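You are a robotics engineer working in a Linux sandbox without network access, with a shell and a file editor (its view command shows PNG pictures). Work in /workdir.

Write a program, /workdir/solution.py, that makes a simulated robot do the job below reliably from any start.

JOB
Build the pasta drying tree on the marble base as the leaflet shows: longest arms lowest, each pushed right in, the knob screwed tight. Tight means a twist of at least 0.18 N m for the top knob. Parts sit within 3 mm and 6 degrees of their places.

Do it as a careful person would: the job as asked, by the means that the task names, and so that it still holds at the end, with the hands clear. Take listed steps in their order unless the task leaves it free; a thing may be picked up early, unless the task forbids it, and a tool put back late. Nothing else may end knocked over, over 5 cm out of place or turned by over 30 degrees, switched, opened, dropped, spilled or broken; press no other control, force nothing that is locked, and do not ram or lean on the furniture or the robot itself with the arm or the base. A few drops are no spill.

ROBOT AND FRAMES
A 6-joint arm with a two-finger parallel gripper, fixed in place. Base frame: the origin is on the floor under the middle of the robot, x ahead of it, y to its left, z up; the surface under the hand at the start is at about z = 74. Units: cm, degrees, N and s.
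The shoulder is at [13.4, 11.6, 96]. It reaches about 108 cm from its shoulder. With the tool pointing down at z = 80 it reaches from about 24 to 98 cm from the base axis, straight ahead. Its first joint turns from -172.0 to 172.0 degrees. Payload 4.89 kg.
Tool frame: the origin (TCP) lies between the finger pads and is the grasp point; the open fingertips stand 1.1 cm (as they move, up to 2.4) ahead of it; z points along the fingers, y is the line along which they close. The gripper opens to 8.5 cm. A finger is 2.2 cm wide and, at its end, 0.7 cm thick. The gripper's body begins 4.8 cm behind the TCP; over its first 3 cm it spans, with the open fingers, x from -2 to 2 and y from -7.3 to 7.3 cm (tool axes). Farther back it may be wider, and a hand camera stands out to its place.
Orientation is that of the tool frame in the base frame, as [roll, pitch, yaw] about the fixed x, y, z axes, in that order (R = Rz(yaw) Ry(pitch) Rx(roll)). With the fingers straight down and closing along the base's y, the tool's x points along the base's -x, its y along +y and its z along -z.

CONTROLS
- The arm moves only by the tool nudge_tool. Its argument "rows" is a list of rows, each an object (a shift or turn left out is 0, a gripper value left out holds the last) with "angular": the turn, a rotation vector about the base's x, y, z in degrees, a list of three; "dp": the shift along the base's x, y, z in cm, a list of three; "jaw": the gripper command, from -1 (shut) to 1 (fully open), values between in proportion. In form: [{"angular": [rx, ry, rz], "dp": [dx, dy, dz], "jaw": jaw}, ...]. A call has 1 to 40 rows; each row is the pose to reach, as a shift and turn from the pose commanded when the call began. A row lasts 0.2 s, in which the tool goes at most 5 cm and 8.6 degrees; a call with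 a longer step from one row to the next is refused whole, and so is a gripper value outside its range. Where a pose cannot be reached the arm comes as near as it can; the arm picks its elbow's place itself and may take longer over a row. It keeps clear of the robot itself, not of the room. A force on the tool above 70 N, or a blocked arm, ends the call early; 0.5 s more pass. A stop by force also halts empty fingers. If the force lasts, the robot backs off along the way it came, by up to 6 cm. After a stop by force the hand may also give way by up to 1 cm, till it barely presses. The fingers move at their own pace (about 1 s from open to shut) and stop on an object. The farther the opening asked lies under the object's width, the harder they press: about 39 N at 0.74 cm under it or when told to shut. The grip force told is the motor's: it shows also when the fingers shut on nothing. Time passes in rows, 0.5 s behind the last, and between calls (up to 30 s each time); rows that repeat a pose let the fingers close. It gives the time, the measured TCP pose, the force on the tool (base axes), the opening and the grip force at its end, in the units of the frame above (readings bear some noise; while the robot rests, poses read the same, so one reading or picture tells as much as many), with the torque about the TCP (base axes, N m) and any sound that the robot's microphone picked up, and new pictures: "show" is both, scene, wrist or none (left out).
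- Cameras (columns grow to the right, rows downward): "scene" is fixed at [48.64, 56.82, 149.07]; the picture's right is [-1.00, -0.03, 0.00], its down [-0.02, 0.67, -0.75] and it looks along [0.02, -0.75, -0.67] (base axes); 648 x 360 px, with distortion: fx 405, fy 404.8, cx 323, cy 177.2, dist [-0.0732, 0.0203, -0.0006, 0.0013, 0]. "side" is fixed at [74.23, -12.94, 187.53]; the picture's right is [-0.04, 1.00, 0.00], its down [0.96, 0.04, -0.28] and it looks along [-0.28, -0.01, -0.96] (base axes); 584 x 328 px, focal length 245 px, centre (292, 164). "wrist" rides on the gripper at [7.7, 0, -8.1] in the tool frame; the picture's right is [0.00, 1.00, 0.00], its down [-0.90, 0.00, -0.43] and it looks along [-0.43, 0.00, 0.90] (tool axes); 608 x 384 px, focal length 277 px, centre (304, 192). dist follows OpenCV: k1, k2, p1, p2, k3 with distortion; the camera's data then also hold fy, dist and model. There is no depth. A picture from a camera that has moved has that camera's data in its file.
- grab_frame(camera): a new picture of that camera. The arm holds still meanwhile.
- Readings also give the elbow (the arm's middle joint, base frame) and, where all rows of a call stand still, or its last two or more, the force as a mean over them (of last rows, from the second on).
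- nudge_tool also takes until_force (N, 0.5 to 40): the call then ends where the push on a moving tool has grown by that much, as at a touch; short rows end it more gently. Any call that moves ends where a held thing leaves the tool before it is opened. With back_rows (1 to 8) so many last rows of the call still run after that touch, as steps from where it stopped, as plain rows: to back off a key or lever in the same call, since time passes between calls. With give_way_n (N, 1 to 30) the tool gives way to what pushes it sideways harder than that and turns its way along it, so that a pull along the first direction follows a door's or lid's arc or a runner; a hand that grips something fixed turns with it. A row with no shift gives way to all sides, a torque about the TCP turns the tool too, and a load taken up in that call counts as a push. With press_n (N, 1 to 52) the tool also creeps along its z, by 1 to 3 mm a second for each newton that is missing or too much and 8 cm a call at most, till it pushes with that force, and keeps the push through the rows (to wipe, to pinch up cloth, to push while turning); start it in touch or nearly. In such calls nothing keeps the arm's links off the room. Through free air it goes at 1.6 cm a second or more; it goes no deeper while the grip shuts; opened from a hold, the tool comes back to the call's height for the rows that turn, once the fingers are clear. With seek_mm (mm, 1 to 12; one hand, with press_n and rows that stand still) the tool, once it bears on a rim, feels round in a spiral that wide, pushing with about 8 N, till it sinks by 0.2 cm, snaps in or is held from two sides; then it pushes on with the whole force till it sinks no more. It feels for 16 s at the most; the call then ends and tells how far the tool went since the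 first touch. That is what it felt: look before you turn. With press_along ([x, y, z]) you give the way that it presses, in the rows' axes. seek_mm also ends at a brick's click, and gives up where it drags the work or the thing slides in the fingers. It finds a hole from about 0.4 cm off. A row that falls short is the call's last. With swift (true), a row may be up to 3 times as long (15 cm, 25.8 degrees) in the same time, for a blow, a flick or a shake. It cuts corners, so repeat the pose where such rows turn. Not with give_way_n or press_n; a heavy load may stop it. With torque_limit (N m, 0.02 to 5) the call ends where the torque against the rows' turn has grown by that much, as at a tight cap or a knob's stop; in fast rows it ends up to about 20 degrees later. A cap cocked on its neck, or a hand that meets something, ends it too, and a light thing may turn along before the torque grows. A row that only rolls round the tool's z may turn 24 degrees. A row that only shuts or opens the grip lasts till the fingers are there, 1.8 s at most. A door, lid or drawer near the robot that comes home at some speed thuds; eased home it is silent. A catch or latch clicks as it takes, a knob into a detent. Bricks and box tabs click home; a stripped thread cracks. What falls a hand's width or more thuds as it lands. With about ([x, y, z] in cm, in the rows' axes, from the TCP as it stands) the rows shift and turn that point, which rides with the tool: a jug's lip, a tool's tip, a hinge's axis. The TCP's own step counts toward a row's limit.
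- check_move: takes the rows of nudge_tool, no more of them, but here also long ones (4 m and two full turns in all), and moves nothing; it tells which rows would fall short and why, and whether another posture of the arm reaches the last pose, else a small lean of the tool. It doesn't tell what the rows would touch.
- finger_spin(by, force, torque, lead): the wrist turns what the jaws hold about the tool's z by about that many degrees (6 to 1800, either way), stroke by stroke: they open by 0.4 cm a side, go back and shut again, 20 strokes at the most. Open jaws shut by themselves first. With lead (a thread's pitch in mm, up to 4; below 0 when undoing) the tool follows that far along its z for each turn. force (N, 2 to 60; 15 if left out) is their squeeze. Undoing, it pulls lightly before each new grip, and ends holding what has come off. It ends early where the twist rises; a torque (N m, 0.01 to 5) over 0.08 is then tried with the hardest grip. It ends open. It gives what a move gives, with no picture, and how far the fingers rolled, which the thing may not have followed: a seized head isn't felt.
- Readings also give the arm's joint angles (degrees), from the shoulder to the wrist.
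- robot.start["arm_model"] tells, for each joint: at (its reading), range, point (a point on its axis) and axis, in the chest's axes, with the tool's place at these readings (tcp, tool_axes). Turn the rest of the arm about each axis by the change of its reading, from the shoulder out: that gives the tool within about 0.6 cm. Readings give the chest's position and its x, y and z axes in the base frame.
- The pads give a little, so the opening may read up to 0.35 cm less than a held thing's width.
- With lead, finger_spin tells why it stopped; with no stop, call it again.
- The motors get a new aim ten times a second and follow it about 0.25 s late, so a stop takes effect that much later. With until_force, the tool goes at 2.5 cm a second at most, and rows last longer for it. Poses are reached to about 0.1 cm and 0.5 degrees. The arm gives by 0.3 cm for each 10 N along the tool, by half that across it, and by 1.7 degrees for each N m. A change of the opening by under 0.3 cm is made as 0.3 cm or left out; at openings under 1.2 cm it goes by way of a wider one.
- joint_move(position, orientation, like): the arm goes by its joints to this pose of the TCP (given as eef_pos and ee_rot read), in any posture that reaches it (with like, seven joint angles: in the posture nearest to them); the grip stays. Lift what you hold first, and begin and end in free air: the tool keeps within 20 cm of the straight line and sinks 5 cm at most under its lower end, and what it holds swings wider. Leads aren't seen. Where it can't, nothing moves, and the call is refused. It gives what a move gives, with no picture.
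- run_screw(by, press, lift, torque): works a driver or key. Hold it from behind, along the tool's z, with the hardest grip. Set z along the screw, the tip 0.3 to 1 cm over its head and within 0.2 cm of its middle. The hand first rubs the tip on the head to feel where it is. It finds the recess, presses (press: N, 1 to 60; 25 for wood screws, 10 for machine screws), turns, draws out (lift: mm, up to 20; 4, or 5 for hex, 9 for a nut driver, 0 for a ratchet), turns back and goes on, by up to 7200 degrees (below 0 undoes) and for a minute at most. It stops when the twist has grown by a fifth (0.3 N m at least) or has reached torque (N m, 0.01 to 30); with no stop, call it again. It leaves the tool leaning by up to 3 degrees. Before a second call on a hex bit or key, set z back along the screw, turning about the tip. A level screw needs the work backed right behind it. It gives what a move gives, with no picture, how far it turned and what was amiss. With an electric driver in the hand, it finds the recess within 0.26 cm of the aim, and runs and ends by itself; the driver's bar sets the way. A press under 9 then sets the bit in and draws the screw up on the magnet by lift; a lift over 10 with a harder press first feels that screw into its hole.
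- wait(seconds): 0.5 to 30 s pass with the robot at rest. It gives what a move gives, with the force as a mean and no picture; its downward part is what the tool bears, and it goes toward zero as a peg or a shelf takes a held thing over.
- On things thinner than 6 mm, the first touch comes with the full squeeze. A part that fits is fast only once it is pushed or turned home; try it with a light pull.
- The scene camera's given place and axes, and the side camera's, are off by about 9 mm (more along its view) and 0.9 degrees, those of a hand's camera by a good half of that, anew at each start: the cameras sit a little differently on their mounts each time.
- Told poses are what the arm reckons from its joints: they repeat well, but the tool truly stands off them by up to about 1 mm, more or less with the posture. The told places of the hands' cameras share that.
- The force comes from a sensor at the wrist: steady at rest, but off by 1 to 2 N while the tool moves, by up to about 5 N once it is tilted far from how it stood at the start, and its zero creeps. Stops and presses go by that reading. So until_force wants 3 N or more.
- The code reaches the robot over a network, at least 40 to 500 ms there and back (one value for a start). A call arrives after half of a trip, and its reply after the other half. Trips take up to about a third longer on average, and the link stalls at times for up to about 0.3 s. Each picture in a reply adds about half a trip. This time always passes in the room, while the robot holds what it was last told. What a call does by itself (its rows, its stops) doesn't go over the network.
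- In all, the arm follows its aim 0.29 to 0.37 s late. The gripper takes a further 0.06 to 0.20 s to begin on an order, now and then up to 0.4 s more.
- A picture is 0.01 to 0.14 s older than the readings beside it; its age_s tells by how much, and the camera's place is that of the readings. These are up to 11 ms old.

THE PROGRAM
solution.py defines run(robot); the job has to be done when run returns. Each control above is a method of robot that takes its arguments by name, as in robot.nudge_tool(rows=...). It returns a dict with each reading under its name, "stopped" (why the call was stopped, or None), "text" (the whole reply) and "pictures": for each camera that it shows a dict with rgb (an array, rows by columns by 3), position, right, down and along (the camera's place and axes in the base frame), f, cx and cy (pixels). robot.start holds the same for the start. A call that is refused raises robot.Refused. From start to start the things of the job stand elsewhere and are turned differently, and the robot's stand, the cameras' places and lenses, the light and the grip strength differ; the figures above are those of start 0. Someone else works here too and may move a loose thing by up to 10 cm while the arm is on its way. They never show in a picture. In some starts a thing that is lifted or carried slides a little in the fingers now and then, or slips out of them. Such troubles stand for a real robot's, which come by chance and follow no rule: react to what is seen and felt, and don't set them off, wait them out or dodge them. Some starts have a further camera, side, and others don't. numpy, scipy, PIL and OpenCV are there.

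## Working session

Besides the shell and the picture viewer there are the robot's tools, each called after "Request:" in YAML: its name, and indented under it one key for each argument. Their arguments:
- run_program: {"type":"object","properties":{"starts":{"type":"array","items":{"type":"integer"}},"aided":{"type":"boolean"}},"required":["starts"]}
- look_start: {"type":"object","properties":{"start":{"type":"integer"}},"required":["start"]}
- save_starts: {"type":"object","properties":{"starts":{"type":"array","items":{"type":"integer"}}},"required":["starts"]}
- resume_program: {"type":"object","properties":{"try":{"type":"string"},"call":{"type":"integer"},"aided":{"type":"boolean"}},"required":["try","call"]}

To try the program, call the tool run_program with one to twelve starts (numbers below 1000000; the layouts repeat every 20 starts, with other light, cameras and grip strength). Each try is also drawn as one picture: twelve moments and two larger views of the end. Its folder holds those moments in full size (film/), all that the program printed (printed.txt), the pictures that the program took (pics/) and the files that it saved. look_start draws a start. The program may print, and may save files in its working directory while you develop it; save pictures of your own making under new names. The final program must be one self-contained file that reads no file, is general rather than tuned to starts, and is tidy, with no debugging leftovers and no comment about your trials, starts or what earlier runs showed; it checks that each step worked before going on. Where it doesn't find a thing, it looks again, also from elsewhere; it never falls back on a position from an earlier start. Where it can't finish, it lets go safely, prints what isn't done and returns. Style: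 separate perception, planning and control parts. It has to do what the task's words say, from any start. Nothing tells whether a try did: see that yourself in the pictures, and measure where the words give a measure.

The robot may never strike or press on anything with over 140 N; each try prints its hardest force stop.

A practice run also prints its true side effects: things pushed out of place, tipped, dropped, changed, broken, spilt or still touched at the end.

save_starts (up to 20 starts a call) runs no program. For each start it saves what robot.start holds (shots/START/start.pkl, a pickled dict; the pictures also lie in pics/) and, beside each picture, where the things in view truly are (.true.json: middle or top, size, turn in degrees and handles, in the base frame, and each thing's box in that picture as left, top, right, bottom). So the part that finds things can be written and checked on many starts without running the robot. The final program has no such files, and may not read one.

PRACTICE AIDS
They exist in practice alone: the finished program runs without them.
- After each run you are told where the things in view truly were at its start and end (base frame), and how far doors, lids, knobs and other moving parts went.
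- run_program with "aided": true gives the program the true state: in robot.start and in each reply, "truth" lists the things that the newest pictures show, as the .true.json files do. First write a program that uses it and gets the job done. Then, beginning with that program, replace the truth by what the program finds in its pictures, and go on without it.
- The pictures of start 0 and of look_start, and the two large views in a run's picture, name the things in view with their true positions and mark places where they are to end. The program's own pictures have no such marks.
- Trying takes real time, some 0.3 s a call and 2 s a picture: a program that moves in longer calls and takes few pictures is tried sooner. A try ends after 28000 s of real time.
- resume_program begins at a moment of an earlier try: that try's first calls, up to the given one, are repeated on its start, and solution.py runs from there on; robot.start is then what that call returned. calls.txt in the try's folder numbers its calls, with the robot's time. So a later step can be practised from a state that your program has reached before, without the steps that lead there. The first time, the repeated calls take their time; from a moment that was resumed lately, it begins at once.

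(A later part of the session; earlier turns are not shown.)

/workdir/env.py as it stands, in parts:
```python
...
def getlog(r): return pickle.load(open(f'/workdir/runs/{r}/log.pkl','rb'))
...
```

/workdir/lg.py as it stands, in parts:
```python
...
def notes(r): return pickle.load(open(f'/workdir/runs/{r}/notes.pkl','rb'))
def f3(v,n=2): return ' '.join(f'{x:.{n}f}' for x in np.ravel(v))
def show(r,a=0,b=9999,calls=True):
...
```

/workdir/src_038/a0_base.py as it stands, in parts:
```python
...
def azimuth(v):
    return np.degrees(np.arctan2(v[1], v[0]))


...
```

Request:
run_program:
  starts: [1052,1053,1054,1055,1056,1057,1058,1059,1060,1061,1062,1063]

```text
start 1052: the program ran to its end; ended at 1258 s after 501 calls; force stops 0; side effects: none; picture: runs/039_start1052/film.png
truly, at the start (base frame, cm): marble base middle [59.2, -33.1, 88.0], turned 45.0 degrees; long sleeve middle [31.8, -73.0, 79.0], turned 137.0 degrees; pale hub middle [83.7, -32.4, 75.2], turned -96.0 degrees; long arm middle [82.7, -0.4, 76.1], turned -36.0 degrees; long arm middle [38.6, -43.4, 76.1], turned -48.0 degrees; long arm middle [75.2, -10.7, 76.1], turned -36.0 degrees; long arm middle [33.9, -47.7, 76.1], turned -48.0 degrees; short sleeve middle [24.6, -56.9, 75.8], turned -176.0 degrees; dark hub middle [105.8, -2.2, 75.2], turned -97.0 degrees; medium arm middle [79.0, -5.6, 76.1], turned -36.0 degrees; medium arm middle [29.1, -52.0, 76.1], turned -48.0 degrees; medium arm middle [41.0, -41.3, 76.1], turned -48.0 degrees; medium arm middle [77.1, -8.1, 76.1], turned -36.0 degrees; short sleeve middle [52.3, -48.4, 75.8], turned -37.0 degrees; pale hub middle [107.0, -31.9, 75.2], turned 48.0 degrees; short arm middle [73.3, -13.3, 76.1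], turned -36.0 degrees
truly, at the end (base frame, cm): marble base middle [59.1, -33.1, 88.0], turned 45.0 degrees; long sleeve middle [59.2, -33.1, 81.4], turned -174.0 degrees; pale hub middle [59.2, -33.1, 87.6], turned -90.0 degrees; long arm middle [59.1, -24.3, 87.3], turned -89.0 degrees; long arm middle [59.1, -41.9, 87.3], turned -91.0 degrees; long arm middle [68.0, -33.2, 87.3], turned -1.0 degrees; long arm middle [50.4, -33.1, 87.3], turned 180.0 degrees; short sleeve middle [59.1, -33.0, 96.6], turned -157.0 degrees; dark hub middle [59.2, -33.1, 93.6], turned -135.0 degrees; medium arm middle [54.1, -27.8, 93.4], turned 133.0 degrees; medium arm middle [64.3, -27.9, 93.4], turned 45.0 degrees; medium arm middle [54.0, -38.3, 93.4], turned -134.0 degrees; medium arm middle [64.3, -38.3, 93.4], turned -45.0 degrees; short sleeve middle [59.2, -33.1, 90.6], turned -30.0 degrees; pale hub middle [59.1, -33.1, 99.6], turned 0.0 degrees; short arm middle [53.3, -33.1, 99.4], turned -180.0 degrees
Setback: the pale hub is not where it was.
Setback: the knob does not go onto the stud.
The tree is built and its knob is tight.

start 1053: the program ran to its end; ended at 1170 s after 411 calls; force stops 0; side effects: none; picture: runs/039_start1053/film.png
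truly, at the start (base frame, cm): marble base middle [55.6, -48.0, 88.0], turned -141.0 degrees; long sleeve middle [15.4, -65.9, 79.0], turned -88.0 degrees; pale hub middle [90.8, -39.4, 75.2], turned -162.0 degrees; long arm middle [72.6, -17.9, 76.1], turned -11.0 degrees; long arm middle [30.4, -52.6, 76.1], turned -52.0 degrees; long arm middle [70.1, -30.5, 76.1], turned -11.0 degrees; long arm middle [25.3, -56.5, 76.1], turned -52.0 degrees; short sleeve middle [33.6, -73.8, 75.8], turned 158.0 degrees; dark hub middle [79.0, -38.0, 75.2], turned -45.0 degrees; medium arm middle [71.3, -24.2, 76.1], turned -11.0 degrees; medium arm middle [20.3, -60.5, 76.1], turned -52.0 degrees; medium arm middle [32.9, -50.7, 76.1], turned -52.0 degrees; medium arm middle [70.7, -27.3, 76.1], turned -11.0 degrees; short sleeve middle [26.6, -69.4, 75.8], turned 43.0 degrees; pale hub middle [75.5, -58.0, 75.2], turned -148.0 degrees; short arm middle [69.5, -33.6, 76.1], turned -11.0 degrees
truly, at the end (base frame, cm): marble base middle [55.4, -47.8, 88.0], turned -137.0 degrees; long sleeve middle [55.4, -47.8, 81.4], turned 174.0 degrees; pale hub middle [55.4, -47.8, 87.6], turned 178.0 degrees; long arm middle [55.7, -39.0, 87.3], turned 88.0 degrees; long arm middle [46.6, -47.4, 87.3], turned 177.0 degrees; long arm middle [64.2, -47.9, 87.3], turned -1.0 degrees; long arm middle [54.9, -56.6, 87.3], turned -94.0 degrees; short sleeve middle [55.4, -47.8, 90.6], turned 161.0 degrees; dark hub middle [55.4, -47.8, 93.6], turned -47.0 degrees; medium arm middle [60.2, -53.3, 93.4], turned -49.0 degrees; medium arm middle [50.4, -42.5, 93.4], turned 134.0 degrees; medium arm middle [49.8, -52.7, 93.4], turned -139.0 degrees; medium arm middle [60.7, -42.7, 93.4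], turned 44.0 degrees; short sleeve middle [55.4, -47.8, 96.6], turned 92.0 degrees; pale hub middle [55.4, -47.8, 99.6], turned -92.0 degrees; short arm middle [55.5, -41.9, 99.4], turned 90.0 degrees
The tree is built and its knob is tight.

start 1054: the program ran to its end; ended at 1134 s after 428 calls; force stops 0; side effects: none; picture: runs/039_start1054/film.png
truly, at the start (base frame, cm): marble base middle [60.6, -26.7, 88.0], turned -17.0 degrees; long sleeve middle [57.6, -50.2, 79.0], turned 46.0 degrees; pale hub middle [88.7, 4.2, 75.2], turned -114.0 degrees; long arm middle [86.1, -6.0, 76.1], turned -45.0 degrees; long arm middle [41.2, -36.8, 76.1], turned -45.0 degrees; long arm middle [77.1, -15.0, 76.1], turned -45.0 degrees; long arm middle [36.6, -41.3, 76.1], turned -45.0 degrees; short sleeve middle [35.6, -69.3, 75.8], turned 155.0 degrees; dark hub middle [86.3, -33.5, 75.2], turned 30.0 degrees; medium arm middle [81.6, -10.5, 76.1], turned -45.0 degrees; medium arm middle [32.1, -45.8, 76.1], turned -45.0 degrees; medium arm middle [43.4, -34.5, 76.1], turned -45.0 degrees; medium arm middle [79.3, -12.8, 76.1], turned -45.0 degrees; short sleeve middle [48.9, -54.9, 75.8], turned -178.0 degrees; pale hub middle [105.5, -20.6, 75.2], turned -105.0 degrees; short arm middle [74.8, -17.3, 76.1], turned -45.0 degrees
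truly, at the end (base frame, cm): marble base middle [60.6, -26.7, 88.0], turned -17.0 degrees; long sleeve middle [60.6, -26.6, 81.4], turned 63.0 degrees; pale hub middle [60.6, -26.7, 99.6], turned 28.0 degrees; long arm middle [68.4, -22.5, 87.3], turned -152.0 degrees; long arm middle [52.8, -30.7, 87.3], turned -152.0 degrees; long arm middle [56.6, -18.8, 87.3], turned -63.0 degrees; long arm middle [64.7, -34.4, 87.3], turned -62.0 degrees; short sleeve middle [60.6, -26.7, 90.6], turned -91.0 degrees; dark hub middle [60.6, -26.7, 93.6], turned 72.0 degrees; medium arm middle [67.6, -28.8, 93.4], turned -17.0 degrees; medium arm middle [58.2, -33.6, 93.4], turned -110.0 degrees; medium arm middle [53.7, -24.2, 93.4], turned -20.0 degrees; medium arm middle [62.9, -19.7, 93.4], turned -108.0 degrees; short sleeve middle [60.6, -26.7, 96.6], turned -134.0 degrees; pale hub middle [60.6, -26.6, 87.6], turned 28.0 degrees; short arm middle [57.9, -21.5, 99.4], turned 117.0 degrees
The tree is built and its knob is tight.

start 1055: the program ran to its end; ended at 1254 s after 416 calls; force stops 0; side effects: none; picture: runs/039_start1055/film.png
truly, at the start (base frame, cm): marble base middle [65.5, -31.3, 88.0], turned -113.0 degrees; long sleeve middle [12.9, -58.1, 79.0], turned 49.0 degrees; pale hub middle [56.6, -16.9, 75.2], turned 55.0 degrees; long arm middle [83.6, 2.6, 76.1], turned -54.0 degrees; long arm middle [28.7, -46.5, 76.1], turned -45.0 degrees; long arm middle [73.3, -4.8, 76.1], turned -54.0 degrees; long arm middle [24.3, -51.0, 76.1], turned -45.0 degrees; short sleeve middle [18.3, -68.2, 75.8], turned 111.0 degrees; dark hub middle [101.1, -6.9, 75.2], turned -66.0 degrees; medium arm middle [78.5, -1.1, 76.1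], turned -54.0 degrees; medium arm middle [19.8, -55.6, 76.1], turned -45.0 degrees; medium arm middle [31.0, -44.2, 76.1], turned -45.0 degrees; medium arm middle [75.9, -3.0, 76.1], turned -54.0 degrees; short sleeve middle [45.4, -30.5, 75.8], turned 114.0 degrees; pale hub middle [89.0, -26.3, 75.2], turned 151.0 degrees; short arm middle [70.7, -6.7, 76.1], turned -54.0 degrees
truly, at the end (base frame, cm): marble base middle [65.5, -31.3, 88.0], turned -113.0 degrees; long sleeve middle [65.5, -31.4, 81.4], turned -20.0 degrees; pale hub middle [65.5, -31.3, 99.6], turned 22.0 degrees; long arm middle [62.2, -23.1, 87.3], turned -68.0 degrees; long arm middle [57.3, -34.5, 87.3], turned -159.0 degrees; long arm middle [73.6, -27.8, 87.3], turned -157.0 degrees; long arm middle [68.8, -39.5, 87.4], turned -68.0 degrees; short sleeve middle [65.5, -31.3, 90.6], turned 23.0 degrees; dark hub middle [65.5, -31.3, 93.6], turned 67.0 degrees; medium arm middle [58.7, -28.4, 93.4], turned 157.0 degrees; medium arm middle [72.2, -34.3, 93.4], turned 156.0 degrees; medium arm middle [62.6, -38.0, 93.4], turned -114.0 degrees; medium arm middle [68.3, -24.5, 93.4], turned 67.0 degrees; short sleeve middle [65.5, -31.3, 96.6], turned 78.0 degrees; pale hub middle [65.5, -31.3, 87.6], turned 112.0 degrees; short arm middle [63.4, -25.8, 99.4], turned -69.0 degrees
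Setback: the pale hub is not where it was.
The tree is built and its knob is tight.

start 1056: the program ran to its end; ended at 1225 s after 434 calls; force stops 0; side effects: none; picture: runs/039_start1056/film.png
truly, at the start (base frame, cm): marble base middle [61.5, -44.4, 88.0], turned 47.0 degrees; long sleeve middle [32.0, -80.9, 79.0], turned 103.0 degrees; pale hub middle [74.6, -59.6, 75.2], turned 70.0 degrees; long arm middle [83.4, -7.1, 76.1], turned -31.0 degrees; long arm middle [37.3, -54.1, 76.1], turned -36.0 degrees; long arm middle [76.9, -18.1, 76.1], turned -31.0 degrees; long arm middle [33.5, -59.3, 76.1], turned -36.0 degrees; short sleeve middle [48.0, -38.8, 75.8], turned -21.0 degrees; dark hub middle [68.8, -27.6, 75.2], turned 143.0 degrees; medium arm middle [80.1, -12.6, 76.1], turned -31.0 degrees; medium arm middle [29.7, -64.5, 76.1], turned -36.0 degrees; medium arm middle [39.2, -51.5, 76.1], turned -36.0 degrees; medium arm middle [78.5, -15.4, 76.1], turned -31.0 degrees; short sleeve middle [50.3, -52.3, 75.8], turned 128.0 degrees; pale hub middle [86.8, -36.4, 75.2], turned 132.0 degrees; short arm middle [75.2, -20.9, 76.1], turned -31.0 degrees
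truly, at the end (base frame, cm): marble base middle [61.5, -44.4, 88.0], turned 47.0 degrees; long sleeve middle [61.5, -44.4, 81.4], turned 136.0 degrees; pale hub middle [61.5, -44.5, 99.6], turned 2.0 degrees; long arm middle [61.1, -35.6, 87.3], turned -87.0 degrees; long arm middle [52.7, -44.7, 87.3], turned -178.0 degrees; long arm middle [61.8, -53.3, 87.3], turned -88.0 degrees; long arm middle [70.3, -44.3, 87.3], turned 0.0 degrees; short sleeve middle [61.5, -44.5, 96.6], turned -19.0 degrees; dark hub middle [61.5, -44.5, 93.6], turned 138.0 degrees; medium arm middle [56.2, -39.5, 93.4], turned 137.0 degrees; medium arm middle [66.5, -39.1, 93.4], turned 47.0 degrees; medium arm middle [56.6, -49.9, 93.4], turned -132.0 degrees; medium arm middle [66.9, -49.4, 93.4], turned -42.0 degrees; short sleeve middle [61.5, -44.5, 90.6], turned 101.0 degrees; pale hub middle [61.5, -44.4, 87.6], turned -178.0 degrees; short arm middle [67.3, -44.1, 99.4], turned 4.0 degrees
Setback: the dark hub does not sit where it belongs.
The tree is built and its knob is tight.

start 1057: the program ran to its end; ended at 1175 s after 426 calls; force stops 0; side effects: none; picture: runs/039_start1057/film.png
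truly, at the start (base frame, cm): marble base middle [58.2, -26.1, 88.0], turned -133.0 degrees; long sleeve middle [22.7, -54.2, 79.0], turned -114.0 degrees; pale hub middle [109.7, 0.2, 75.2], turned 59.0 degrees; long arm middle [88.3, 4.9, 76.1], turned -27.0 degrees; long arm middle [33.7, -36.8, 76.1], turned -49.0 degrees; long arm middle [82.4, -6.5, 76.1], turned -27.0 degrees; long arm middle [28.9, -41.0, 76.1], turned -49.0 degrees; short sleeve middle [14.7, -49.2, 75.8], turned 144.0 degrees; dark hub middle [70.3, -13.3, 75.2], turned 123.0 degrees; medium arm middle [85.4, -0.8, 76.1], turned -27.0 degrees; medium arm middle [24.0, -45.2, 76.1], turned -49.0 degrees; medium arm middle [36.2, -34.8, 76.1], turned -49.0 degrees; medium arm middle [83.9, -3.6, 76.1], turned -27.0 degrees; short sleeve middle [41.7, -22.3, 75.8], turned 171.0 degrees; pale hub middle [86.8, -28.5, 75.2], turned 111.0 degrees; short arm middle [80.9, -9.3, 76.1], turned -27.0 degrees
truly, at the end (base frame, cm): marble base middle [58.2, -26.1, 88.0], turned -132.0 degrees; long sleeve middle [58.3, -26.1, 81.4], turned -140.0 degrees; pale hub middle [58.2, -26.2, 87.6], turned 93.0 degrees; long arm middle [57.5, -17.4, 87.3], turned -85.0 degrees; long arm middle [58.7, -35.0, 87.3], turned -87.0 degrees; long arm middle [49.4, -26.7, 87.3], turned -176.0 degrees; long arm middle [67.0, -25.8, 87.3], turned 2.0 degrees; short sleeve middle [58.2, -26.2, 90.6], turned 77.0 degrees; dark hub middle [58.2, -26.2, 93.6], turned 138.0 degrees; medium arm middle [52.8, -21.3, 93.4], turned 138.0 degrees; medium arm middle [63.2, -20.8, 93.4], turned 48.0 degrees; medium arm middle [53.3, -31.6, 93.4], turned -132.0 degrees; medium arm middle [63.7, -31.1, 93.4], turned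 -42.0 degrees; short sleeve middle [58.2, -26.2, 96.6], turned 157.0 degrees; pale hub middle [58.2, -26.2, 99.6], turned -177.0 degrees; short arm middle [64.0, -25.9, 99.4], turned 3.0 degrees
The tree is built and its knob is tight.

start 1058: the program ran to its end; ended at 1184 s after 406 calls; force stops 0; side effects: none; picture: runs/039_start1058/film.png
truly, at the start (base frame, cm): marble base middle [55.0, -42.0, 88.0], turned -141.0 degrees; long sleeve middle [41.5, -48.7, 79.0], turned -54.0 degrees; pale hub middle [78.3, -41.4, 75.2], turned 150.0 degrees; long arm middle [76.7, -6.1, 76.1], turned -45.0 degrees; long arm middle [24.3, -53.2, 76.1], turned -36.0 degrees; long arm middle [67.7, -15.2, 76.1], turned -45.0 degrees; long arm middle [20.5, -58.4, 76.1], turned -36.0 degrees; short sleeve middle [15.7, -72.2, 75.8], turned -11.0 degrees; dark hub middle [46.7, -28.4, 75.2], turned 165.0 degrees; medium arm middle [72.2, -10.7, 76.1], turned -45.0 degrees; medium arm middle [16.7, -63.5, 76.1], turned -36.0 degrees; medium arm middle [26.1, -50.6, 76.1], turned -36.0 degrees; medium arm middle [69.9, -12.9, 76.1], turned -45.0 degrees; short sleeve middle [45.6, -52.1, 75.8], turned -152.0 degrees; pale hub middle [86.2, -3.3, 75.2], turned -20.0 degrees; short arm middle [65.4, -17.4, 76.1], turned -45.0 degrees
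truly, at the end (base frame, cm): marble base middle [55.0, -42.0, 88.0], turned -142.0 degrees; long sleeve middle [55.0, -42.1, 81.4], turned -18.0 degrees; pale hub middle [55.0, -42.1, 87.6], turned 173.0 degrees; long arm middle [53.9, -50.8, 87.3], turned -97.0 degrees; long arm middle [56.0, -33.3, 87.3], turned 84.0 degrees; long arm middle [46.2, -41.2, 87.3], turned 175.0 degrees; long arm middle [63.7, -43.0, 87.3], turned -6.0 degrees; short sleeve middle [55.0, -42.1, 90.6], turned -34.0 degrees; dark hub middle [55.0, -42.0, 93.6], turned 131.0 degrees; medium arm middle [59.8, -47.6, 93.4], turned -48.0 degrees; medium arm middle [50.2, -36.5, 93.4], turned 131.0 degrees; medium arm middle [49.4, -46.8, 93.4], turned -139.0 degrees; medium arm middle [60.5, -37.3, 93.4], turned 40.0 degrees; short sleeve middle [54.9, -42.0, 96.6], turned -178.0 degrees; pale hub middle [55.0, -42.0, 99.6], turned -7.0 degrees; short arm middle [60.8, -42.6, 99.4], turned -6.0 degrees
The tree is built and its knob is tight.

start 1059: the program ran to its end; ended at 1146 s after 419 calls; force stops 0; side effects: none; picture: runs/039_start1059/film.png
truly, at the start (base frame, cm): marble base middle [60.3, -32.8, 88.0], turned -133.0 degrees; long sleeve middle [41.6, -67.8, 79.0], turned -141.0 degrees; pale hub middle [71.7, -47.4, 75.2], turned -17.0 degrees; long arm middle [81.2, -10.9, 76.1], turned -51.0 degrees; long arm middle [34.1, -49.7, 76.1], turned -41.0 degrees; long arm middle [71.2, -18.9, 76.1], turned -51.0 degrees; long arm middle [29.9, -54.5, 76.1], turned -41.0 degrees; short sleeve middle [27.6, -69.4, 75.8], turned -84.0 degrees; dark hub middle [92.0, -7.2, 75.2], turned -42.0 degrees; medium arm middle [76.2, -14.9, 76.1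], turned -51.0 degrees; medium arm middle [25.7, -59.4, 76.1], turned -41.0 degrees; medium arm middle [36.2, -47.3, 76.1], turned -41.0 degrees; medium arm middle [73.7, -16.9, 76.1], turned -51.0 degrees; short sleeve middle [23.0, -76.3, 75.8], turned 14.0 degrees; pale hub middle [91.4, -25.3, 75.2], turned -88.0 degrees; short arm middle [68.7, -20.9, 76.1], turned -51.0 degrees
truly, at the end (base frame, cm): marble base middle [60.3, -32.8, 88.0], turned -133.0 degrees; long sleeve middle [60.3, -32.9, 81.4], turned -97.0 degrees; pale hub middle [60.3, -32.8, 99.6], turned 1.0 degrees; long arm middle [69.1, -32.4, 87.3], turned -178.0 degrees; long arm middle [60.6, -41.6, 87.3], turned -88.0 degrees; long arm middle [59.9, -24.0, 87.3], turned -87.0 degrees; long arm middle [51.5, -33.0, 87.3], turned -178.0 degrees; short sleeve middle [60.3, -32.9, 96.6], turned -40.0 degrees; dark hub middle [60.3, -32.8, 93.6], turned 47.0 degrees; medium arm middle [65.8, -37.7, 93.4], turned 138.0 degrees; medium arm middle [54.8, -28.0, 93.4], turned 139.0 degrees; medium arm middle [55.4, -38.3, 93.4], turned -131.0 degrees; medium arm middle [65.2, -27.4, 93.4], turned -131.0 degrees; short sleeve middle [60.3, -32.9, 90.6], turned 108.0 degrees; pale hub middle [60.3, -32.8, 87.6], turned -88.0 degrees; short arm middle [66.1, -32.5, 99.4], turned -176.0 degrees
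The tree is built and its knob is tight.

start 1060: the program ran to its end; ended at 1144 s after 394 calls; force stops 0; side effects: none; picture: runs/039_start1060/film.png
truly, at the start (base frame, cm): marble base middle [57.3, -23.8, 88.0], turned -136.0 degrees; long sleeve middle [15.4, -61.5, 79.0], turned -179.0 degrees; pale hub middle [75.7, -11.9, 75.2], turned 151.0 degrees; long arm middle [77.2, 9.7, 76.1], turned -60.0 degrees; long arm middle [28.3, -35.0, 76.1], turned -18.0 degrees; long arm middle [66.1, 3.3, 76.1], turned -60.0 degrees; long arm middle [26.3, -41.1, 76.1], turned -18.0 degrees; short sleeve middle [23.6, -58.0, 75.8], turned 81.0 degrees; dark hub middle [51.0, -9.3, 75.2], turned -33.0 degrees; medium arm middle [71.6, 6.5, 76.1], turned -60.0 degrees; medium arm middle [24.3, -47.1, 76.1], turned -18.0 degrees; medium arm middle [29.4, -32.0, 76.1], turned -18.0 degrees; medium arm middle [68.9, 4.9, 76.1], turned -60.0 degrees; short sleeve middle [62.0, -40.6, 75.8], turned 151.0 degrees; pale hub middle [94.3, -18.7, 75.2], turned -37.0 degrees; short arm middle [63.3, 1.7, 76.1], turned -60.0 degrees
truly, at the end (base frame, cm): marble base middle [57.2, -23.8, 88.0], turned -136.0 degrees; long sleeve middle [57.2, -23.7, 81.4], turned -130.0 degrees; pale hub middle [57.3, -23.7, 99.6], turned -2.0 degrees; long arm middle [66.1, -23.9, 87.3], turned -1.0 degrees; long arm middle [56.9, -32.5, 87.3], turned -93.0 degrees; long arm middle [57.6, -14.9, 87.3], turned -92.0 degrees; long arm middle [48.5, -23.6, 87.3], turned 180.0 degrees; short sleeve middle [57.3, -23.8, 96.6], turned 20.0 degrees; dark hub middle [57.3, -23.8, 93.6], turned -47.0 degrees; medium arm middle [52.0, -28.8, 93.4], turned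 -137.0 degrees; medium arm middle [52.3, -18.4, 93.4], turned 133.0 degrees; medium arm middle [62.7, -18.8, 93.4], turned 42.0 degrees; medium arm middle [62.4, -29.0, 93.4], turned -46.0 degrees; short sleeve middle [57.3, -23.7, 90.6], turned 89.0 degrees; pale hub middle [57.3, -23.7, 87.6], turned 179.0 degrees; short arm middle [57.4, -17.9, 99.4], turned -92.0 degrees
The tree is built and its knob is tight.

start 1061: the program ran to its end; ended at 1213 s after 464 calls; force stops 0; side effects: none; picture: runs/039_start1061/film.png
truly, at the start (base frame, cm): marble base middle [65.1, -32.1, 88.0], turned 149.0 degrees; long sleeve middle [31.0, -83.1, 79.0], turned 92.0 degrees; pale hub middle [90.6, -31.7, 75.2], turned 87.0 degrees; long arm middle [83.0, -2.0, 76.1], turned -41.0 degrees; long arm middle [38.1, -55.7, 76.1], turned -17.0 degrees; long arm middle [74.6, -11.6, 76.1], turned -41.0 degrees; long arm middle [36.2, -61.8, 76.1], turned -17.0 degrees; short sleeve middle [17.9, -65.2, 75.8], turned 139.0 degrees; dark hub middle [73.2, -47.1, 75.2], turned -13.0 degrees; medium arm middle [78.8, -6.8, 76.1], turned -41.0 degrees; medium arm middle [34.4, -67.9, 76.1], turned -17.0 degrees; medium arm middle [39.1, -52.6, 76.1], turned -17.0 degrees; medium arm middle [76.7, -9.2, 76.1], turned -41.0 degrees; short sleeve middle [57.6, -45.2, 75.8], turned 44.0 degrees; pale hub middle [90.0, 3.5, 75.2], turned -126.0 degrees; short arm middle [72.5, -14.0, 76.1], turned -41.0 degrees
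truly, at the end (base frame, cm): marble base middle [71.3, -31.8, 88.0], turned 153.0 degrees; long sleeve middle [71.3, -31.8, 81.4], turned 174.0 degrees; pale hub middle [71.2, -31.8, 87.6], turned 108.0 degrees; long arm middle [62.9, -34.6, 87.3], turned 18.0 degrees; long arm middle [79.6, -29.0, 87.3], turned 19.0 degrees; long arm middle [68.4, -23.5, 87.3], turned -71.0 degrees; long arm middle [74.2, -40.1, 87.3], turned 110.0 degrees; short sleeve middle [71.2, -31.8, 96.6], turned -175.0 degrees; dark hub middle [71.3, -31.8, 93.6], turned 63.0 degrees; medium arm middle [64.7, -28.5, 93.4], turned -27.0 degrees; medium arm middle [77.9, -35.0, 93.4], turned 155.0 degrees; medium arm middle [67.9, -38.3, 93.4], turned -118.0 degrees; medium arm middle [74.6, -25.3, 93.4], turned -118.0 degrees; short sleeve middle [71.3, -31.9, 90.6], turned 51.0 degrees; pale hub middle [71.2, -31.8, 99.6], turned -162.0 degrees; short arm middle [76.8, -29.9, 99.4], turned -160.0 degrees
Setback: the marble base with its rod, or the leaflet, was not found.
The tree is built and its knob is tight.

start 1062: the program ran to its end; ended at 1153 s after 426 calls; force stops 0; side effects: none; picture: runs/039_start1062/film.png
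truly, at the start (base frame, cm): marble base middle [71.6, -30.3, 88.0], turned -135.0 degrees; long sleeve middle [46.4, -40.3, 79.0], turned -40.0 degrees; pale hub middle [108.6, -26.9, 75.2], turned 55.0 degrees; long arm middle [94.3, -7.5, 76.1], turned -56.0 degrees; long arm middle [36.7, -49.6, 76.1], turned -47.0 degrees; long arm middle [83.7, -14.7, 76.1], turned -56.0 degrees; long arm middle [32.0, -53.9, 76.1], turned -47.0 degrees; short sleeve middle [54.3, -37.6, 75.8], turned 22.0 degrees; dark hub middle [95.9, -33.4, 75.2], turned 108.0 degrees; medium arm middle [89.0, -11.1, 76.1], turned -56.0 degrees; medium arm middle [27.3, -58.3, 76.1], turned -47.0 degrees; medium arm middle [39.1, -47.4, 76.1], turned -47.0 degrees; medium arm middle [86.4, -12.9, 76.1], turned -56.0 degrees; short sleeve middle [40.4, -36.6, 75.8], turned -27.0 degrees; pale hub middle [97.8, 7.4, 75.2], turned 127.0 degrees; short arm middle [81.1, -16.5, 76.1], turned -56.0 degrees
truly, at the end (base frame, cm): marble base middle [71.6, -30.3, 88.0], turned -135.0 degrees; long sleeve middle [71.6, -30.3, 81.4], turned -44.0 degrees; pale hub middle [71.6, -30.3, 99.6], turned 0.0 degrees; long arm middle [71.6, -21.5, 87.3], turned -90.0 degrees; long arm middle [71.7, -39.1, 87.3], turned 90.0 degrees; long arm middle [62.8, -30.3, 87.3], turned 0.0 degrees; long arm middle [80.4, -30.4, 87.3], turned -1.0 degrees; short sleeve middle [71.7, -30.3, 90.6], turned 55.0 degrees; dark hub middle [71.6, -30.3, 93.6], turned 45.0 degrees; medium arm middle [66.5, -25.0, 93.4], turned -46.0 degrees; medium arm middle [76.8, -35.5, 93.4], turned -45.0 degrees; medium arm middle [66.4, -35.4, 93.4], turned 45.0 degrees; medium arm middle [76.7, -25.0, 93.4], turned -133.0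 degrees; short sleeve middle [71.7, -30.3, 96.6], turned -170.0 degrees; pale hub middle [71.6, -30.3, 87.6], turned 90.0 degrees; short arm middle [77.4, -30.2, 99.4], turned -180.0 degrees
The tree is built and its knob is tight.

start 1063: the program ran to its end; ended at 1150 s after 402 calls; force stops 0; side effects: none; picture: runs/039_start1063/film.png
truly, at the start (base frame, cm): marble base middle [56.2, -53.2, 88.0], turned 145.0 degrees; long sleeve middle [13.7, -78.0, 79.0], turned 46.0 degrees; pale hub middle [60.4, -34.9, 75.2], turned 140.0 degrees; long arm middle [93.0, -20.3, 76.1], turned -61.0 degrees; long arm middle [31.8, -57.9, 76.1], turned -31.0 degrees; long arm middle [81.8, -26.4, 76.1], turned -61.0 degrees; long arm middle [28.5, -63.4, 76.1], turned -31.0 degrees; short sleeve middle [29.9, -87.7, 75.8], turned -58.0 degrees; dark hub middle [82.5, -50.8, 75.2], turned -37.0 degrees; medium arm middle [87.4, -23.4, 76.1], turned -61.0 degrees; medium arm middle [25.2, -68.9, 76.1], turned -31.0 degrees; medium arm middle [33.5, -55.2, 76.1], turned -31.0 degrees; medium arm middle [84.6, -24.9, 76.1], turned -61.0 degrees; short sleeve middle [22.2, -87.7, 75.8], turned 120.0 degrees; pale hub middle [93.3, -34.5, 75.2], turned -124.0 degrees; short arm middle [79.0, -28.0, 76.1], turned -61.0 degrees
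truly, at the end (base frame, cm): marble base middle [56.2, -53.2, 88.0], turned 145.0 degrees; long sleeve middle [56.2, -53.2, 81.4], turned 96.0 degrees; pale hub middle [56.2, -53.2, 99.6], turned -170.0 degrees; long arm middle [54.6, -44.5, 87.3], turned -80.0 degrees; long arm middle [47.5, -54.6, 87.3], turned -171.0 degrees; long arm middle [58.0, -61.9, 87.3], turned -78.0 degrees; long arm middle [64.8, -51.6, 87.3], turned 11.0 degrees; short sleeve middle [56.2, -53.3, 90.6], turned 13.0 degrees; dark hub middle [56.2, -53.2, 93.6], turned -35.0 degrees; medium arm middle [62.2, -57.3, 93.4], turned -34.0 degrees; medium arm middle [60.4, -47.2, 93.4], turned 55.0 degrees; medium arm middle [50.2, -49.0, 93.4], turned -35.0 degrees; medium arm middle [52.0, -59.2, 93.4], turned 55.0 degrees; short sleeve middle [56.2, -53.2, 96.6], turned 169.0 degrees; pale hub middle [56.2, -53.2, 87.6], turned -80.0 degrees; short arm middle [61.9, -52.0, 99.4], turned -168.0 degrees
The tree is built and its knob is tight.
```

```bash
cd /workdir; rm -rf src_039; cp -r src src_039; wc -l /tmp/s2; grep -v " ok " /tmp/s2; grep -c "redo [1-9]" /tmp/s2; for s in 1052 1055 1056 1061; do echo == $s; python lc.py 039_start$s | cut -c1-330 | grep -A2 '!!'; done; echo; cat > sm.sh <<'E'
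for d in runs/$1_start*; do s=${d##*start}; python lc.py $1_start$s > /tmp/lc_$s; echo $s $(grep -o "PUSH[-0-9.]*\|SEEK\|UNFELT\|DOUBT\|RESCUE\|STOP[0-9]*\|REFUSED\|put_down\| x " /tmp/lc_$s | tr '\n' ' ') '|' $(grep "step knob" /tmp/lc_$s | tail -1| grep -o "spin\[[0-9]*" | tr -d 'spin[' | tr '\n' ' ') '|' $(grep inspect /tmp/lc_$s | grep -o "S[-0-9.]*" | tr -d S | sort -n | sed -n '1p;$p' | tr '\n' ' '); done
E
bash sm.sh 039
```

```text
120 /tmp/s2
1
== 1052
301 662s step pale hub L(-0.2 0.1 0.0|nan 0.0 0.0) !!303:the pale hub is not where it was
303 666s explore  6/6
320 698s step pale hub H(0.04 0.03 -0.12,-0.9) F(0.01 0.03 -0.04,-0.1|0.8 1.0)
--
413 905s step knob H(0.00 0.00 0.00,0.0). x H(0.00 0.00 0.00,0.0). x !!438:the knob does not go onto the stud
439 959s put_down 
444 970s explore  1/1
== 1055
52 159s step pale hub L(-0.0 0.0 -0.0|nan 0.0 0.0) !!54:the pale hub is not where it was
54 164s explore  18/18
72 208s step pale hub H(0.04 0.02 -0.08,0.1) F(0.01 0.00 -0.04,-0.2|0.9 1.0)
== 1056
176 448s step dark hub STOP184[stopped in row 4: the held thing left the tool; the commande] !!184:the dark hub is not in the hand F(0.00 0.01 0.00,0.0|0.1 0.0) !!187:the dark hub does not sit where it belongs
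187 473s explore  12/12
204 506s step dark hub H(-0.00 0.04 -0.02,-0.0) F(-0.01 0.03 -0.03,-0.2|0.9 0.8)
== 1061
0 0s explore  !!32:the marble base with its rod, or the leaflet, was not found
32 66s explore  19/19 H(-0.01 0.01 -0.06,-0.2)
70 169s put_down  H(0.00 -0.01 -0.04,0.0)

1052 put_down put_down x x put_down | 990 900 279 | -0.05 0.14
1053 put_down SEEK SEEK | 1020 900 253 | -0.21 0.24
1054 put_down put_down SEEK | 1050 900 229 | -0.01 0.17
1055 | 990 900 277 | -0.05 0.08
1056 put_down SEEK STOP184 SEEK | 1070 900 385 | -0.03 0.10
1057 put_down SEEK PUSH0.18 | 980 900 277 | -0.10 0.20
1058 put_down SEEK SEEK | 1120 900 127 | -0.12 0.12
1059 put_down | 1150 900 126 | -0.02 0.09
1060 | 1020 900 253 | -0.05 0.21
1061 put_down put_down SEEK PUSH0.00 | 990 900 280 | -0.06 0.13
1062 put_down put_down | 980 900 303 | 0.00 0.13
1063 | 1050 900 225 | -0.06 0.13
```

```bash
cd /workdir && python lg.py 039_start1052 413 446 | cut -c1-150; python lc.py 039_start1052 | tail -5 | cut -c1-200; python - <<'E'
from lg import *
r='039_start1052';L=getlog(r)
ids=[i for i in range(413,440) if L[i][2].get('pictures')]+[i for i in range(461,480) if L[i][2].get('pictures')]
print(ids)
E
```

```text
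413 905s look @ 69.54 -31.17 107.08 F -2.2 0.2 -1.6 w2.27 
    fit_in_socket -0.15 -0.02 0.04 -0.56 2.88 0.03 | 0.95 1.00 nan
    <seen_lack -0.03501134194752353
    <push_home True
    >step knob
    plan_part tilt 0 roll 0 cost 1.2
414 910s 20r[-40.1 -34.0 -5.3]  @ 29.40 -65.17 101.80 F -0.5 -0.5 -0.1 w5.37 
415 912s 8r[-4.3 -1.0 -17.3]  @ 25.09 -66.18 84.51 F -0.7 0.0 0.2 w5.37 
416 913s look @ 25.09 -66.19 84.54 F -0.7 -0.2 0.4 w5.37 
    fit_resting -0.06 -0.00 -0.00 0.00 -0.01 0.01 | nan 0.91 nan
417 914s 2r[-0.1 0.0 -3.5]  @ 25.01 -66.11 81.02 F -0.2 -0.3 0.3 w5.37 
418 916s 7r[0.0 0.0 -3.5] until_force=7 @ 25.03 -66.13 77.55 F -0.3 -0.4 0.3 w5.37 
419 918s 1r[0.0 0.0 0.0]  @ 25.03 -66.13 77.56 F -0.6 -0.3 1.0 w3.32 
420 919s 5r[0.0 0.0 6.0]  @ 25.01 -66.16 83.52 F -0.4 -0.3 0.1 w3.35 
421 922s 12r[28.3 28.7 22.3]  @ 53.36 -37.42 105.81 F -0.4 -0.5 0.2 w3.21 
422 923s look @ 53.35 -37.44 105.81 F -0.4 -0.8 0.2 w3.21 
423 926s 7r[7.5 -2.7 0.0]  @ 60.88 -40.13 105.86 F -0.5 -0.3 0.5 w3.21 
424 927s look @ 60.87 -40.13 105.87 F -0.5 -0.3 0.3 w3.21 
    fit_held knob 0.00 0.00 0.00 0.00 0.00 0.00
    fit_rod 0.01 -0.04 0.00 0.00 0.00 0.00
425 929s 5r[-1.8 7.0 1.3]  @ 59.13 -33.10 107.12 F 0.1 -0.5 0.0 w3.21 
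426 930s 1r[0.0 0.0 -0.5]  @ 59.14 -33.13 106.61 F -0.3 -0.5 0.1 w3.21 
427 935s 25r[0.0 0.0 -2.5] until_force=3 @ 59.15 -33.12 104.12 F -0.8 -0.4 0.3 w3.21 
428 937s 4r[0.0 0.0 1.9]  @ 59.12 -33.11 106.01 F -0.5 -0.3 -0.2 w3.21 
429 938s 1r[0.0 0.0 1.1]  @ 59.13 -33.12 107.15 F -0.7 0.0 -0.5 w3.21 
    <find_hole None
430 939s 3r[-5.8 -4.3 -1.3]  @ 53.35 -37.42 105.86 F -0.2 -0.1 0.0 w3.21 
431 940s look @ 53.34 -37.43 105.85 F -0.1 -0.2 0.2 w3.21 
432 942s 7r[7.5 -2.7 0.0]  @ 60.91 -40.14 105.85 F -0.6 0.1 0.1 w3.21 
433 943s look @ 60.90 -40.14 105.86 F -0.1 0.0 0.4 w3.21 
    fit_held knob 0.00 0.00 0.00 0.00 0.00 0.00
    fit_rod -0.01 0.01 0.00 0.00 0.00 0.00
434 945s 5r[-1.8 7.0 1.3]  @ 59.12 -33.10 107.10 F -0.3 -0.4 0.1 w3.21 
435 946s 1r[0.0 0.0 -0.5]  @ 59.14 -33.16 106.65 F -0.2 -0.4 0.2 w3.21 
436 952s 25r[0.0 0.0 -2.5] until_force=3 @ 59.13 -33.14 104.12 F 0.3 -0.2 0.3 w3.21 
437 953s 4r[0.0 0.0 1.9]  @ 59.14 -33.13 106.02 F -0.3 -0.2 -0.9 w3.21 
438 954s 1r[0.0 0.0 1.1]  @ 59.13 -33.12 107.15 F 0.0 -0.3 -0.1 w3.21 
    <find_hole None
    !set_knob the knob does not go onto the stud
439 959s 17r[-32.7 -34.5 -19.5]  @ 26.42 -67.61 87.59 F -0.2 -0.5 -0.3 w3.21 
440 960s 1r[0.0 -0.0 0.0]  @ 26.46 -67.62 87.59 F -0.1 -0.4 -0.4 w3.21 
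441 964s 18r[-0.0 0.0 -8.8] until_force=7 @ 26.48 -67.62 78.77 F 0.0 -0.4 -0.3 w3.21 
442 967s 11r[-0.0 -0.0 -1.3] until_force=4 @ 26.49 -67.64 77.50 F 0.3 -0.5 0.4 w3.21 
443 968s 1r[0.0 0.0 0.0]  @ 26.49 -67.64 77.50 F 0.1 -0.4 0.5 w5.40 
444 970s 6r[-0.0 -0.0 7.0]  @ 26.50 -67.60 84.46 F -0.4 -0.7 -0.1 w5.40 
    >explore 
445 973s 11r[10.6 -15.7 29.2]  @ 37.00 -83.32 113.62 F 0.3 -0.4 0.0 w8.53 
446 974s look @ 36.99 -83.33 113.61 F 0.3 -0.4 0.0 w8.53 
439 959s put_down 
444 970s explore  1/1
461 1002s step knob H(0.04 0.02 0.00,-0.2)...... P0.01 spin[990 ] spin[900 ] spin[279 the twist at the wrist rose to the torque asked for]
491 1230s inspect  S0.06 S0.07 S0.09 S-0.05 S-0.04 S0.09 S0.06 S0.00 S0.04 S0.14 S0.03 S-0.02
end 502 calls 1258s
[413, 416, 422, 424, 431, 433, 461, 464, 470, 472]
```

```bash
cd /workdir && python - <<'E'
from lg import *
r='039_start1052';L=getlog(r)
ims=[cv2.resize(cv2.cvtColor(L[i][2]['pictures']['wrist']['rgb'],cv2.COLOR_RGB2BGR)[130:384,150:458],None,fx=2,fy=2,interpolation=cv2.INTER_CUBIC) for i in (422,424,470,472)]
cv2.imwrite('v/a.png',np.vstack([np.hstack(ims[i:i+2]) for i in (0,2)]))
show(r,463,488)
E
```

```text
463 1015s 9r[-24.7 -4.9 -7.0]  @ 27.47 -67.30 84.56 F 0.0 -0.7 0.4 w5.40 
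464 1016s look @ 27.46 -67.30 84.56 F 0.3 -0.9 0.2 w5.40 
    fit_resting -0.02 -0.02 0.00 0.00 0.00 0.00 | nan 0.93 nan
465 1017s 2r[-0.0 -0.0 -3.5]  @ 27.48 -67.35 81.05 F 0.2 -0.4 0.2 w5.40 
466 1019s 7r[-0.0 0.0 -3.5] until_force=7 @ 27.48 -67.38 77.54 F -0.1 -0.1 0.5 w5.40 
467 1020s 1r[0.0 0.0 0.0]  @ 27.48 -67.37 77.55 F -0.5 -0.2 0.9 w3.35 
468 1022s 5r[0.0 0.0 6.0]  @ 27.47 -67.36 83.54 F -0.5 -0.4 -0.3 w3.35 
469 1025s 12r[25.9 29.9 22.3]  @ 53.41 -37.42 105.86 F -0.4 -0.2 -0.2 w3.35 
470 1026s look @ 53.40 -37.44 105.86 F -0.5 -0.1 -0.1 w3.35 
471 1028s 7r[7.5 -2.7 -0.0]  @ 60.92 -40.13 105.89 F -0.9 -0.4 0.4 w3.35 
472 1029s look @ 60.91 -40.13 105.90 F -0.6 -0.3 0.5 w3.35 
    fit_held knob 0.04 0.02 0.00 -0.03 -0.19 0.00
    fit_rod -0.02 -0.00 0.00 0.00 0.00 0.00
473 1032s 5r[-1.8 6.9 1.3]  @ 59.15 -33.19 107.09 F -0.1 0.1 0.1 w3.35 
474 1032s 1r[-0.0 0.0 -0.5]  @ 59.13 -33.19 106.62 F -0.1 0.2 -0.4 w3.35 
475 1036s 25r[0.0 0.0 -2.5] until_force=3 @ 59.15 -33.17 105.49 F 0.1 0.0 0.9 w3.35 stopped in row 15: the force on the tool changed by as much as was ask
476 1037s 2r[0.0 0.0 0.5]  @ 59.12 -33.21 105.99 F 0.1 -0.2 0.0 w3.35 
477 1038s 1r[0.1 -0.0 0.0]  @ 59.26 -33.13 105.97 F -0.1 -0.1 -0.3 w3.35 
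478 1040s 19r[0.0 0.0 -1.9] until_force=3 @ 59.24 -33.14 105.47 F -0.2 -0.3 -0.2 w3.35 stopped in row 8: the force on the tool changed by as much as was aske
479 1041s 14r[0.0 0.0 -1.3] until_force=3 @ 59.22 -33.12 105.44 F -0.6 -0.6 -0.2 w3.35 stopped in row 4: the force on the tool changed by as much as was aske
480 1042s 2r[0.0 0.0 0.6]  @ 59.32 -33.14 106.01 F -0.5 0.0 -0.2 w3.35 
481 1043s 1r[0.1 0.0 0.0]  @ 59.33 -33.15 106.00 F -0.4 -0.4 -0.1 w3.35 
482 1045s 19r[0.0 -0.0 -1.9] until_force=3 @ 59.39 -33.18 105.60 F -0.4 0.3 0.5 w3.35 stopped in row 6: the force on the tool changed by as much as was aske
483 1046s 1r[0.0 0.0 0.4]  @ 59.40 -33.16 106.04 F -0.6 -0.1 0.2 w3.35 
484 1047s 1r[-0.2 -0.0 0.0]  @ 59.21 -33.13 106.02 F -0.1 0.0 0.1 w3.35 
485 1049s 19r[0.0 0.0 -1.9] until_force=3 @ 59.19 -33.14 105.40 F -0.4 -0.7 0.0 w3.35 stopped in row 8: the force on the tool changed by as much as was aske
486 1051s 13r[0.0 0.0 -1.3] until_force=3 @ 59.15 -33.11 104.95 F -1.9 0.0 -0.3 w3.35 stopped in row 7: the force on the tool changed by as much as was aske
    <find_hole 0.006691485604321201
487 1121s 1r[0.0 0.0 0.0] by=1800 force=20 torque=0.26 lead=1.0 @ 59.15 -33.05 104.83 F -0.3 -0.5 -0.1 w4.89 
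488 1188s 1r[0.0 0.0 0.0] by=1800 force=20 torque=0.26 lead=1.0 @ 59.23 -33.09 104.68 F -0.8 0.0 0.2 w4.89 
```

View /workdir/v/a.png

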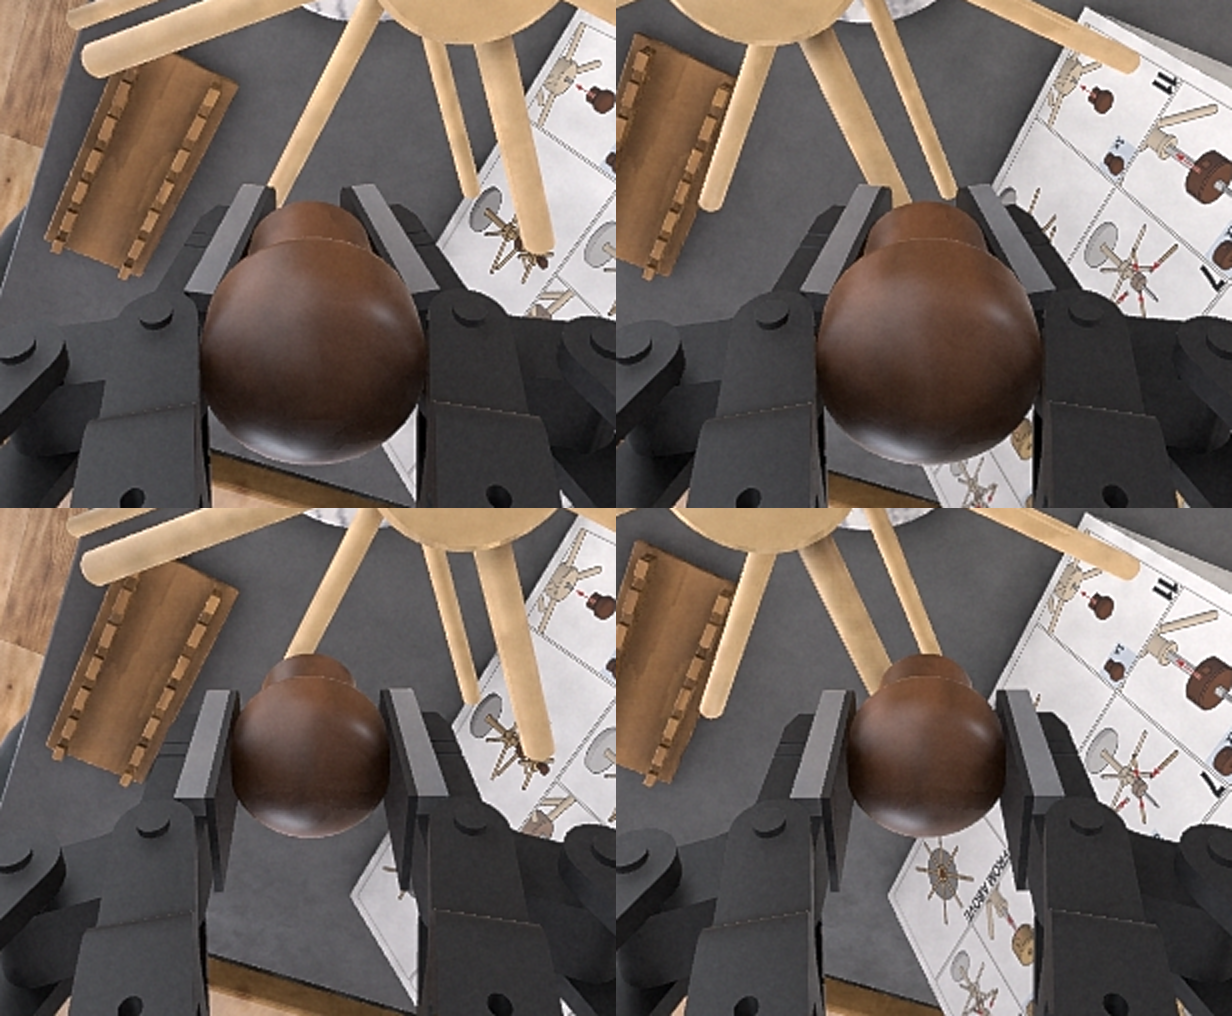

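```bash
cd /workdir && cut -c1-170 /tmp/lc_1053; python - <<'E'
from lg import *
r='039_start1053';L=getlog(r)
for c,name,args,res in notes(r):
    if name=='fit_rod' and res is not None: print(c,f3(res[:2,3]),f3(azimuth(res[:3,0]),1),end=' | ')
print()
for i,(n,k,x) in enumerate(L):
    if i and 'force' in x and np.linalg.norm(x['force'])>7: print(i,n,f3(x['force'],1),f3(x['torque']),end=' | ')
E
```

```text
== 039_start1053
0 0s explore  19/19 H(0.02 0.04 -0.05,-0.2)
40 114s put_down 
45 124s step long sleeve H(0.10 0.04 -0.07,0.1) F(-0.00 -0.05 -0.04,0.0|1.0 1.0)
65 184s step pale hub H(-0.01 0.04 -1.15,0.1) SEEK F(-0.15 -0.19 -0.14,3.1|0.9 0.8)
85 253s step long arm H(-0.00 -0.04 -0.04,-0.0) F(-0.19 -0.21 -0.04,0.6|0.9 1.0). P0.01 S0.03
103 290s step long arm H(-0.00 -0.04 -0.06,-0.0) F(-0.21 -0.26 -0.07,0.8|0.9 0.8). P-0.08 S0.02
121 333s step long arm H(-0.00 -0.05 -0.04,-0.0) F(-0.15 -0.20 0.03,1.0|0.8 0.9). P0.03 S0.14
140 376s step long arm H(-0.00 -0.04 -0.04,-0.0) F(-0.09 -0.26 -0.02,0.9|0.8 1.0). P-0.13 S0.00
158 410s step short sleeve H(0.08 0.06 -0.09,-0.0) F(-0.01 -0.03 0.00,-0.0|0.5 0.8)
177 455s step dark hub H(-0.03 0.02 -0.05,-0.1) F(0.00 0.01 -0.04,0.0|0.9 nan)
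197 507s step medium arm H(0.00 -0.02 0.10,0.0) F(0.07 -0.03 -0.08,0.2|0.8 0.9). P0.01 S0.19
215 550s step medium arm H(0.00 -0.03 -0.03,0.0) F(0.07 0.06 -0.03,0.9|0.8 0.9). P-0.00 S0.07
233 587s step medium arm H(0.00 -0.03 -0.06,0.0) F(0.14 0.03 -0.03,1.5|0.6 1.0). P0.01 S0.11
251 627s step medium arm H(-0.00 -0.02 -0.04,-0.0) F(0.10 -0.01 -0.08,1.7|0.9 0.9). P-0.02 S0.02
270 667s step short sleeve H(0.13 0.01 -0.10,-0.1) F(-0.02 -0.03 -0.01,-0.0|0.7 0.9)
289 712s step pale hub H(0.10 0.08 -0.11,0.1) SEEK F(0.02 0.01 -0.07,0.4|0.8 1.0)
309 775s step short arm H(0.00 -0.04 -0.03,0.0) F(0.12 0.06 -0.05,0.0|0.8 1.0). P-0.07 S0.00
327 817s step short arm H(0.00 -0.02 -0.02,0.0) F(0.04 -0.01 -0.13,1.7|0.8 0.9)... P-0.16 S0.04
347 862s step short arm L(-0.0 -0.3 -0.1|1.0 1.0 nan) H(-0.00 -0.05 -0.07,0.0) F(0.07 -0.10 -0.07,2.4|0.8 1.0). P-0.09 S-0.05
365 900s step short arm H(-0.00 -0.03 -0.05,0.0) F(0.22 0.01 -0.00,3.0|0.9 0.9). P-0.08 S-0.02
383 940s step knob H(-0.14 0.05 0.00,-0.3). P-0.04 spin[1020 ] spin[900 ] spin[253 the twist at the wrist rose to the torque asked for]
401 1142s inspect  S-0.04 S-0.21 S0.24 S0.02 S0.09 S0.17 S-0.07 S0.14 S0.16 S0.08 S-0.14 S-0.12
end 412 calls 1170s
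32 55.51 -48.07 -5.5 | 55 55.41 -48.12 -5.5 | 76 55.52 -48.05 -5.5 | 168 55.21 -47.88 -5.5 | 188 55.31 -47.76 -5.5 | 280 55.25 -47.81 -5.5 | 301 55.27 -47.82 -5.5 | 393 55.31 -47.90 -5.5 | 
```

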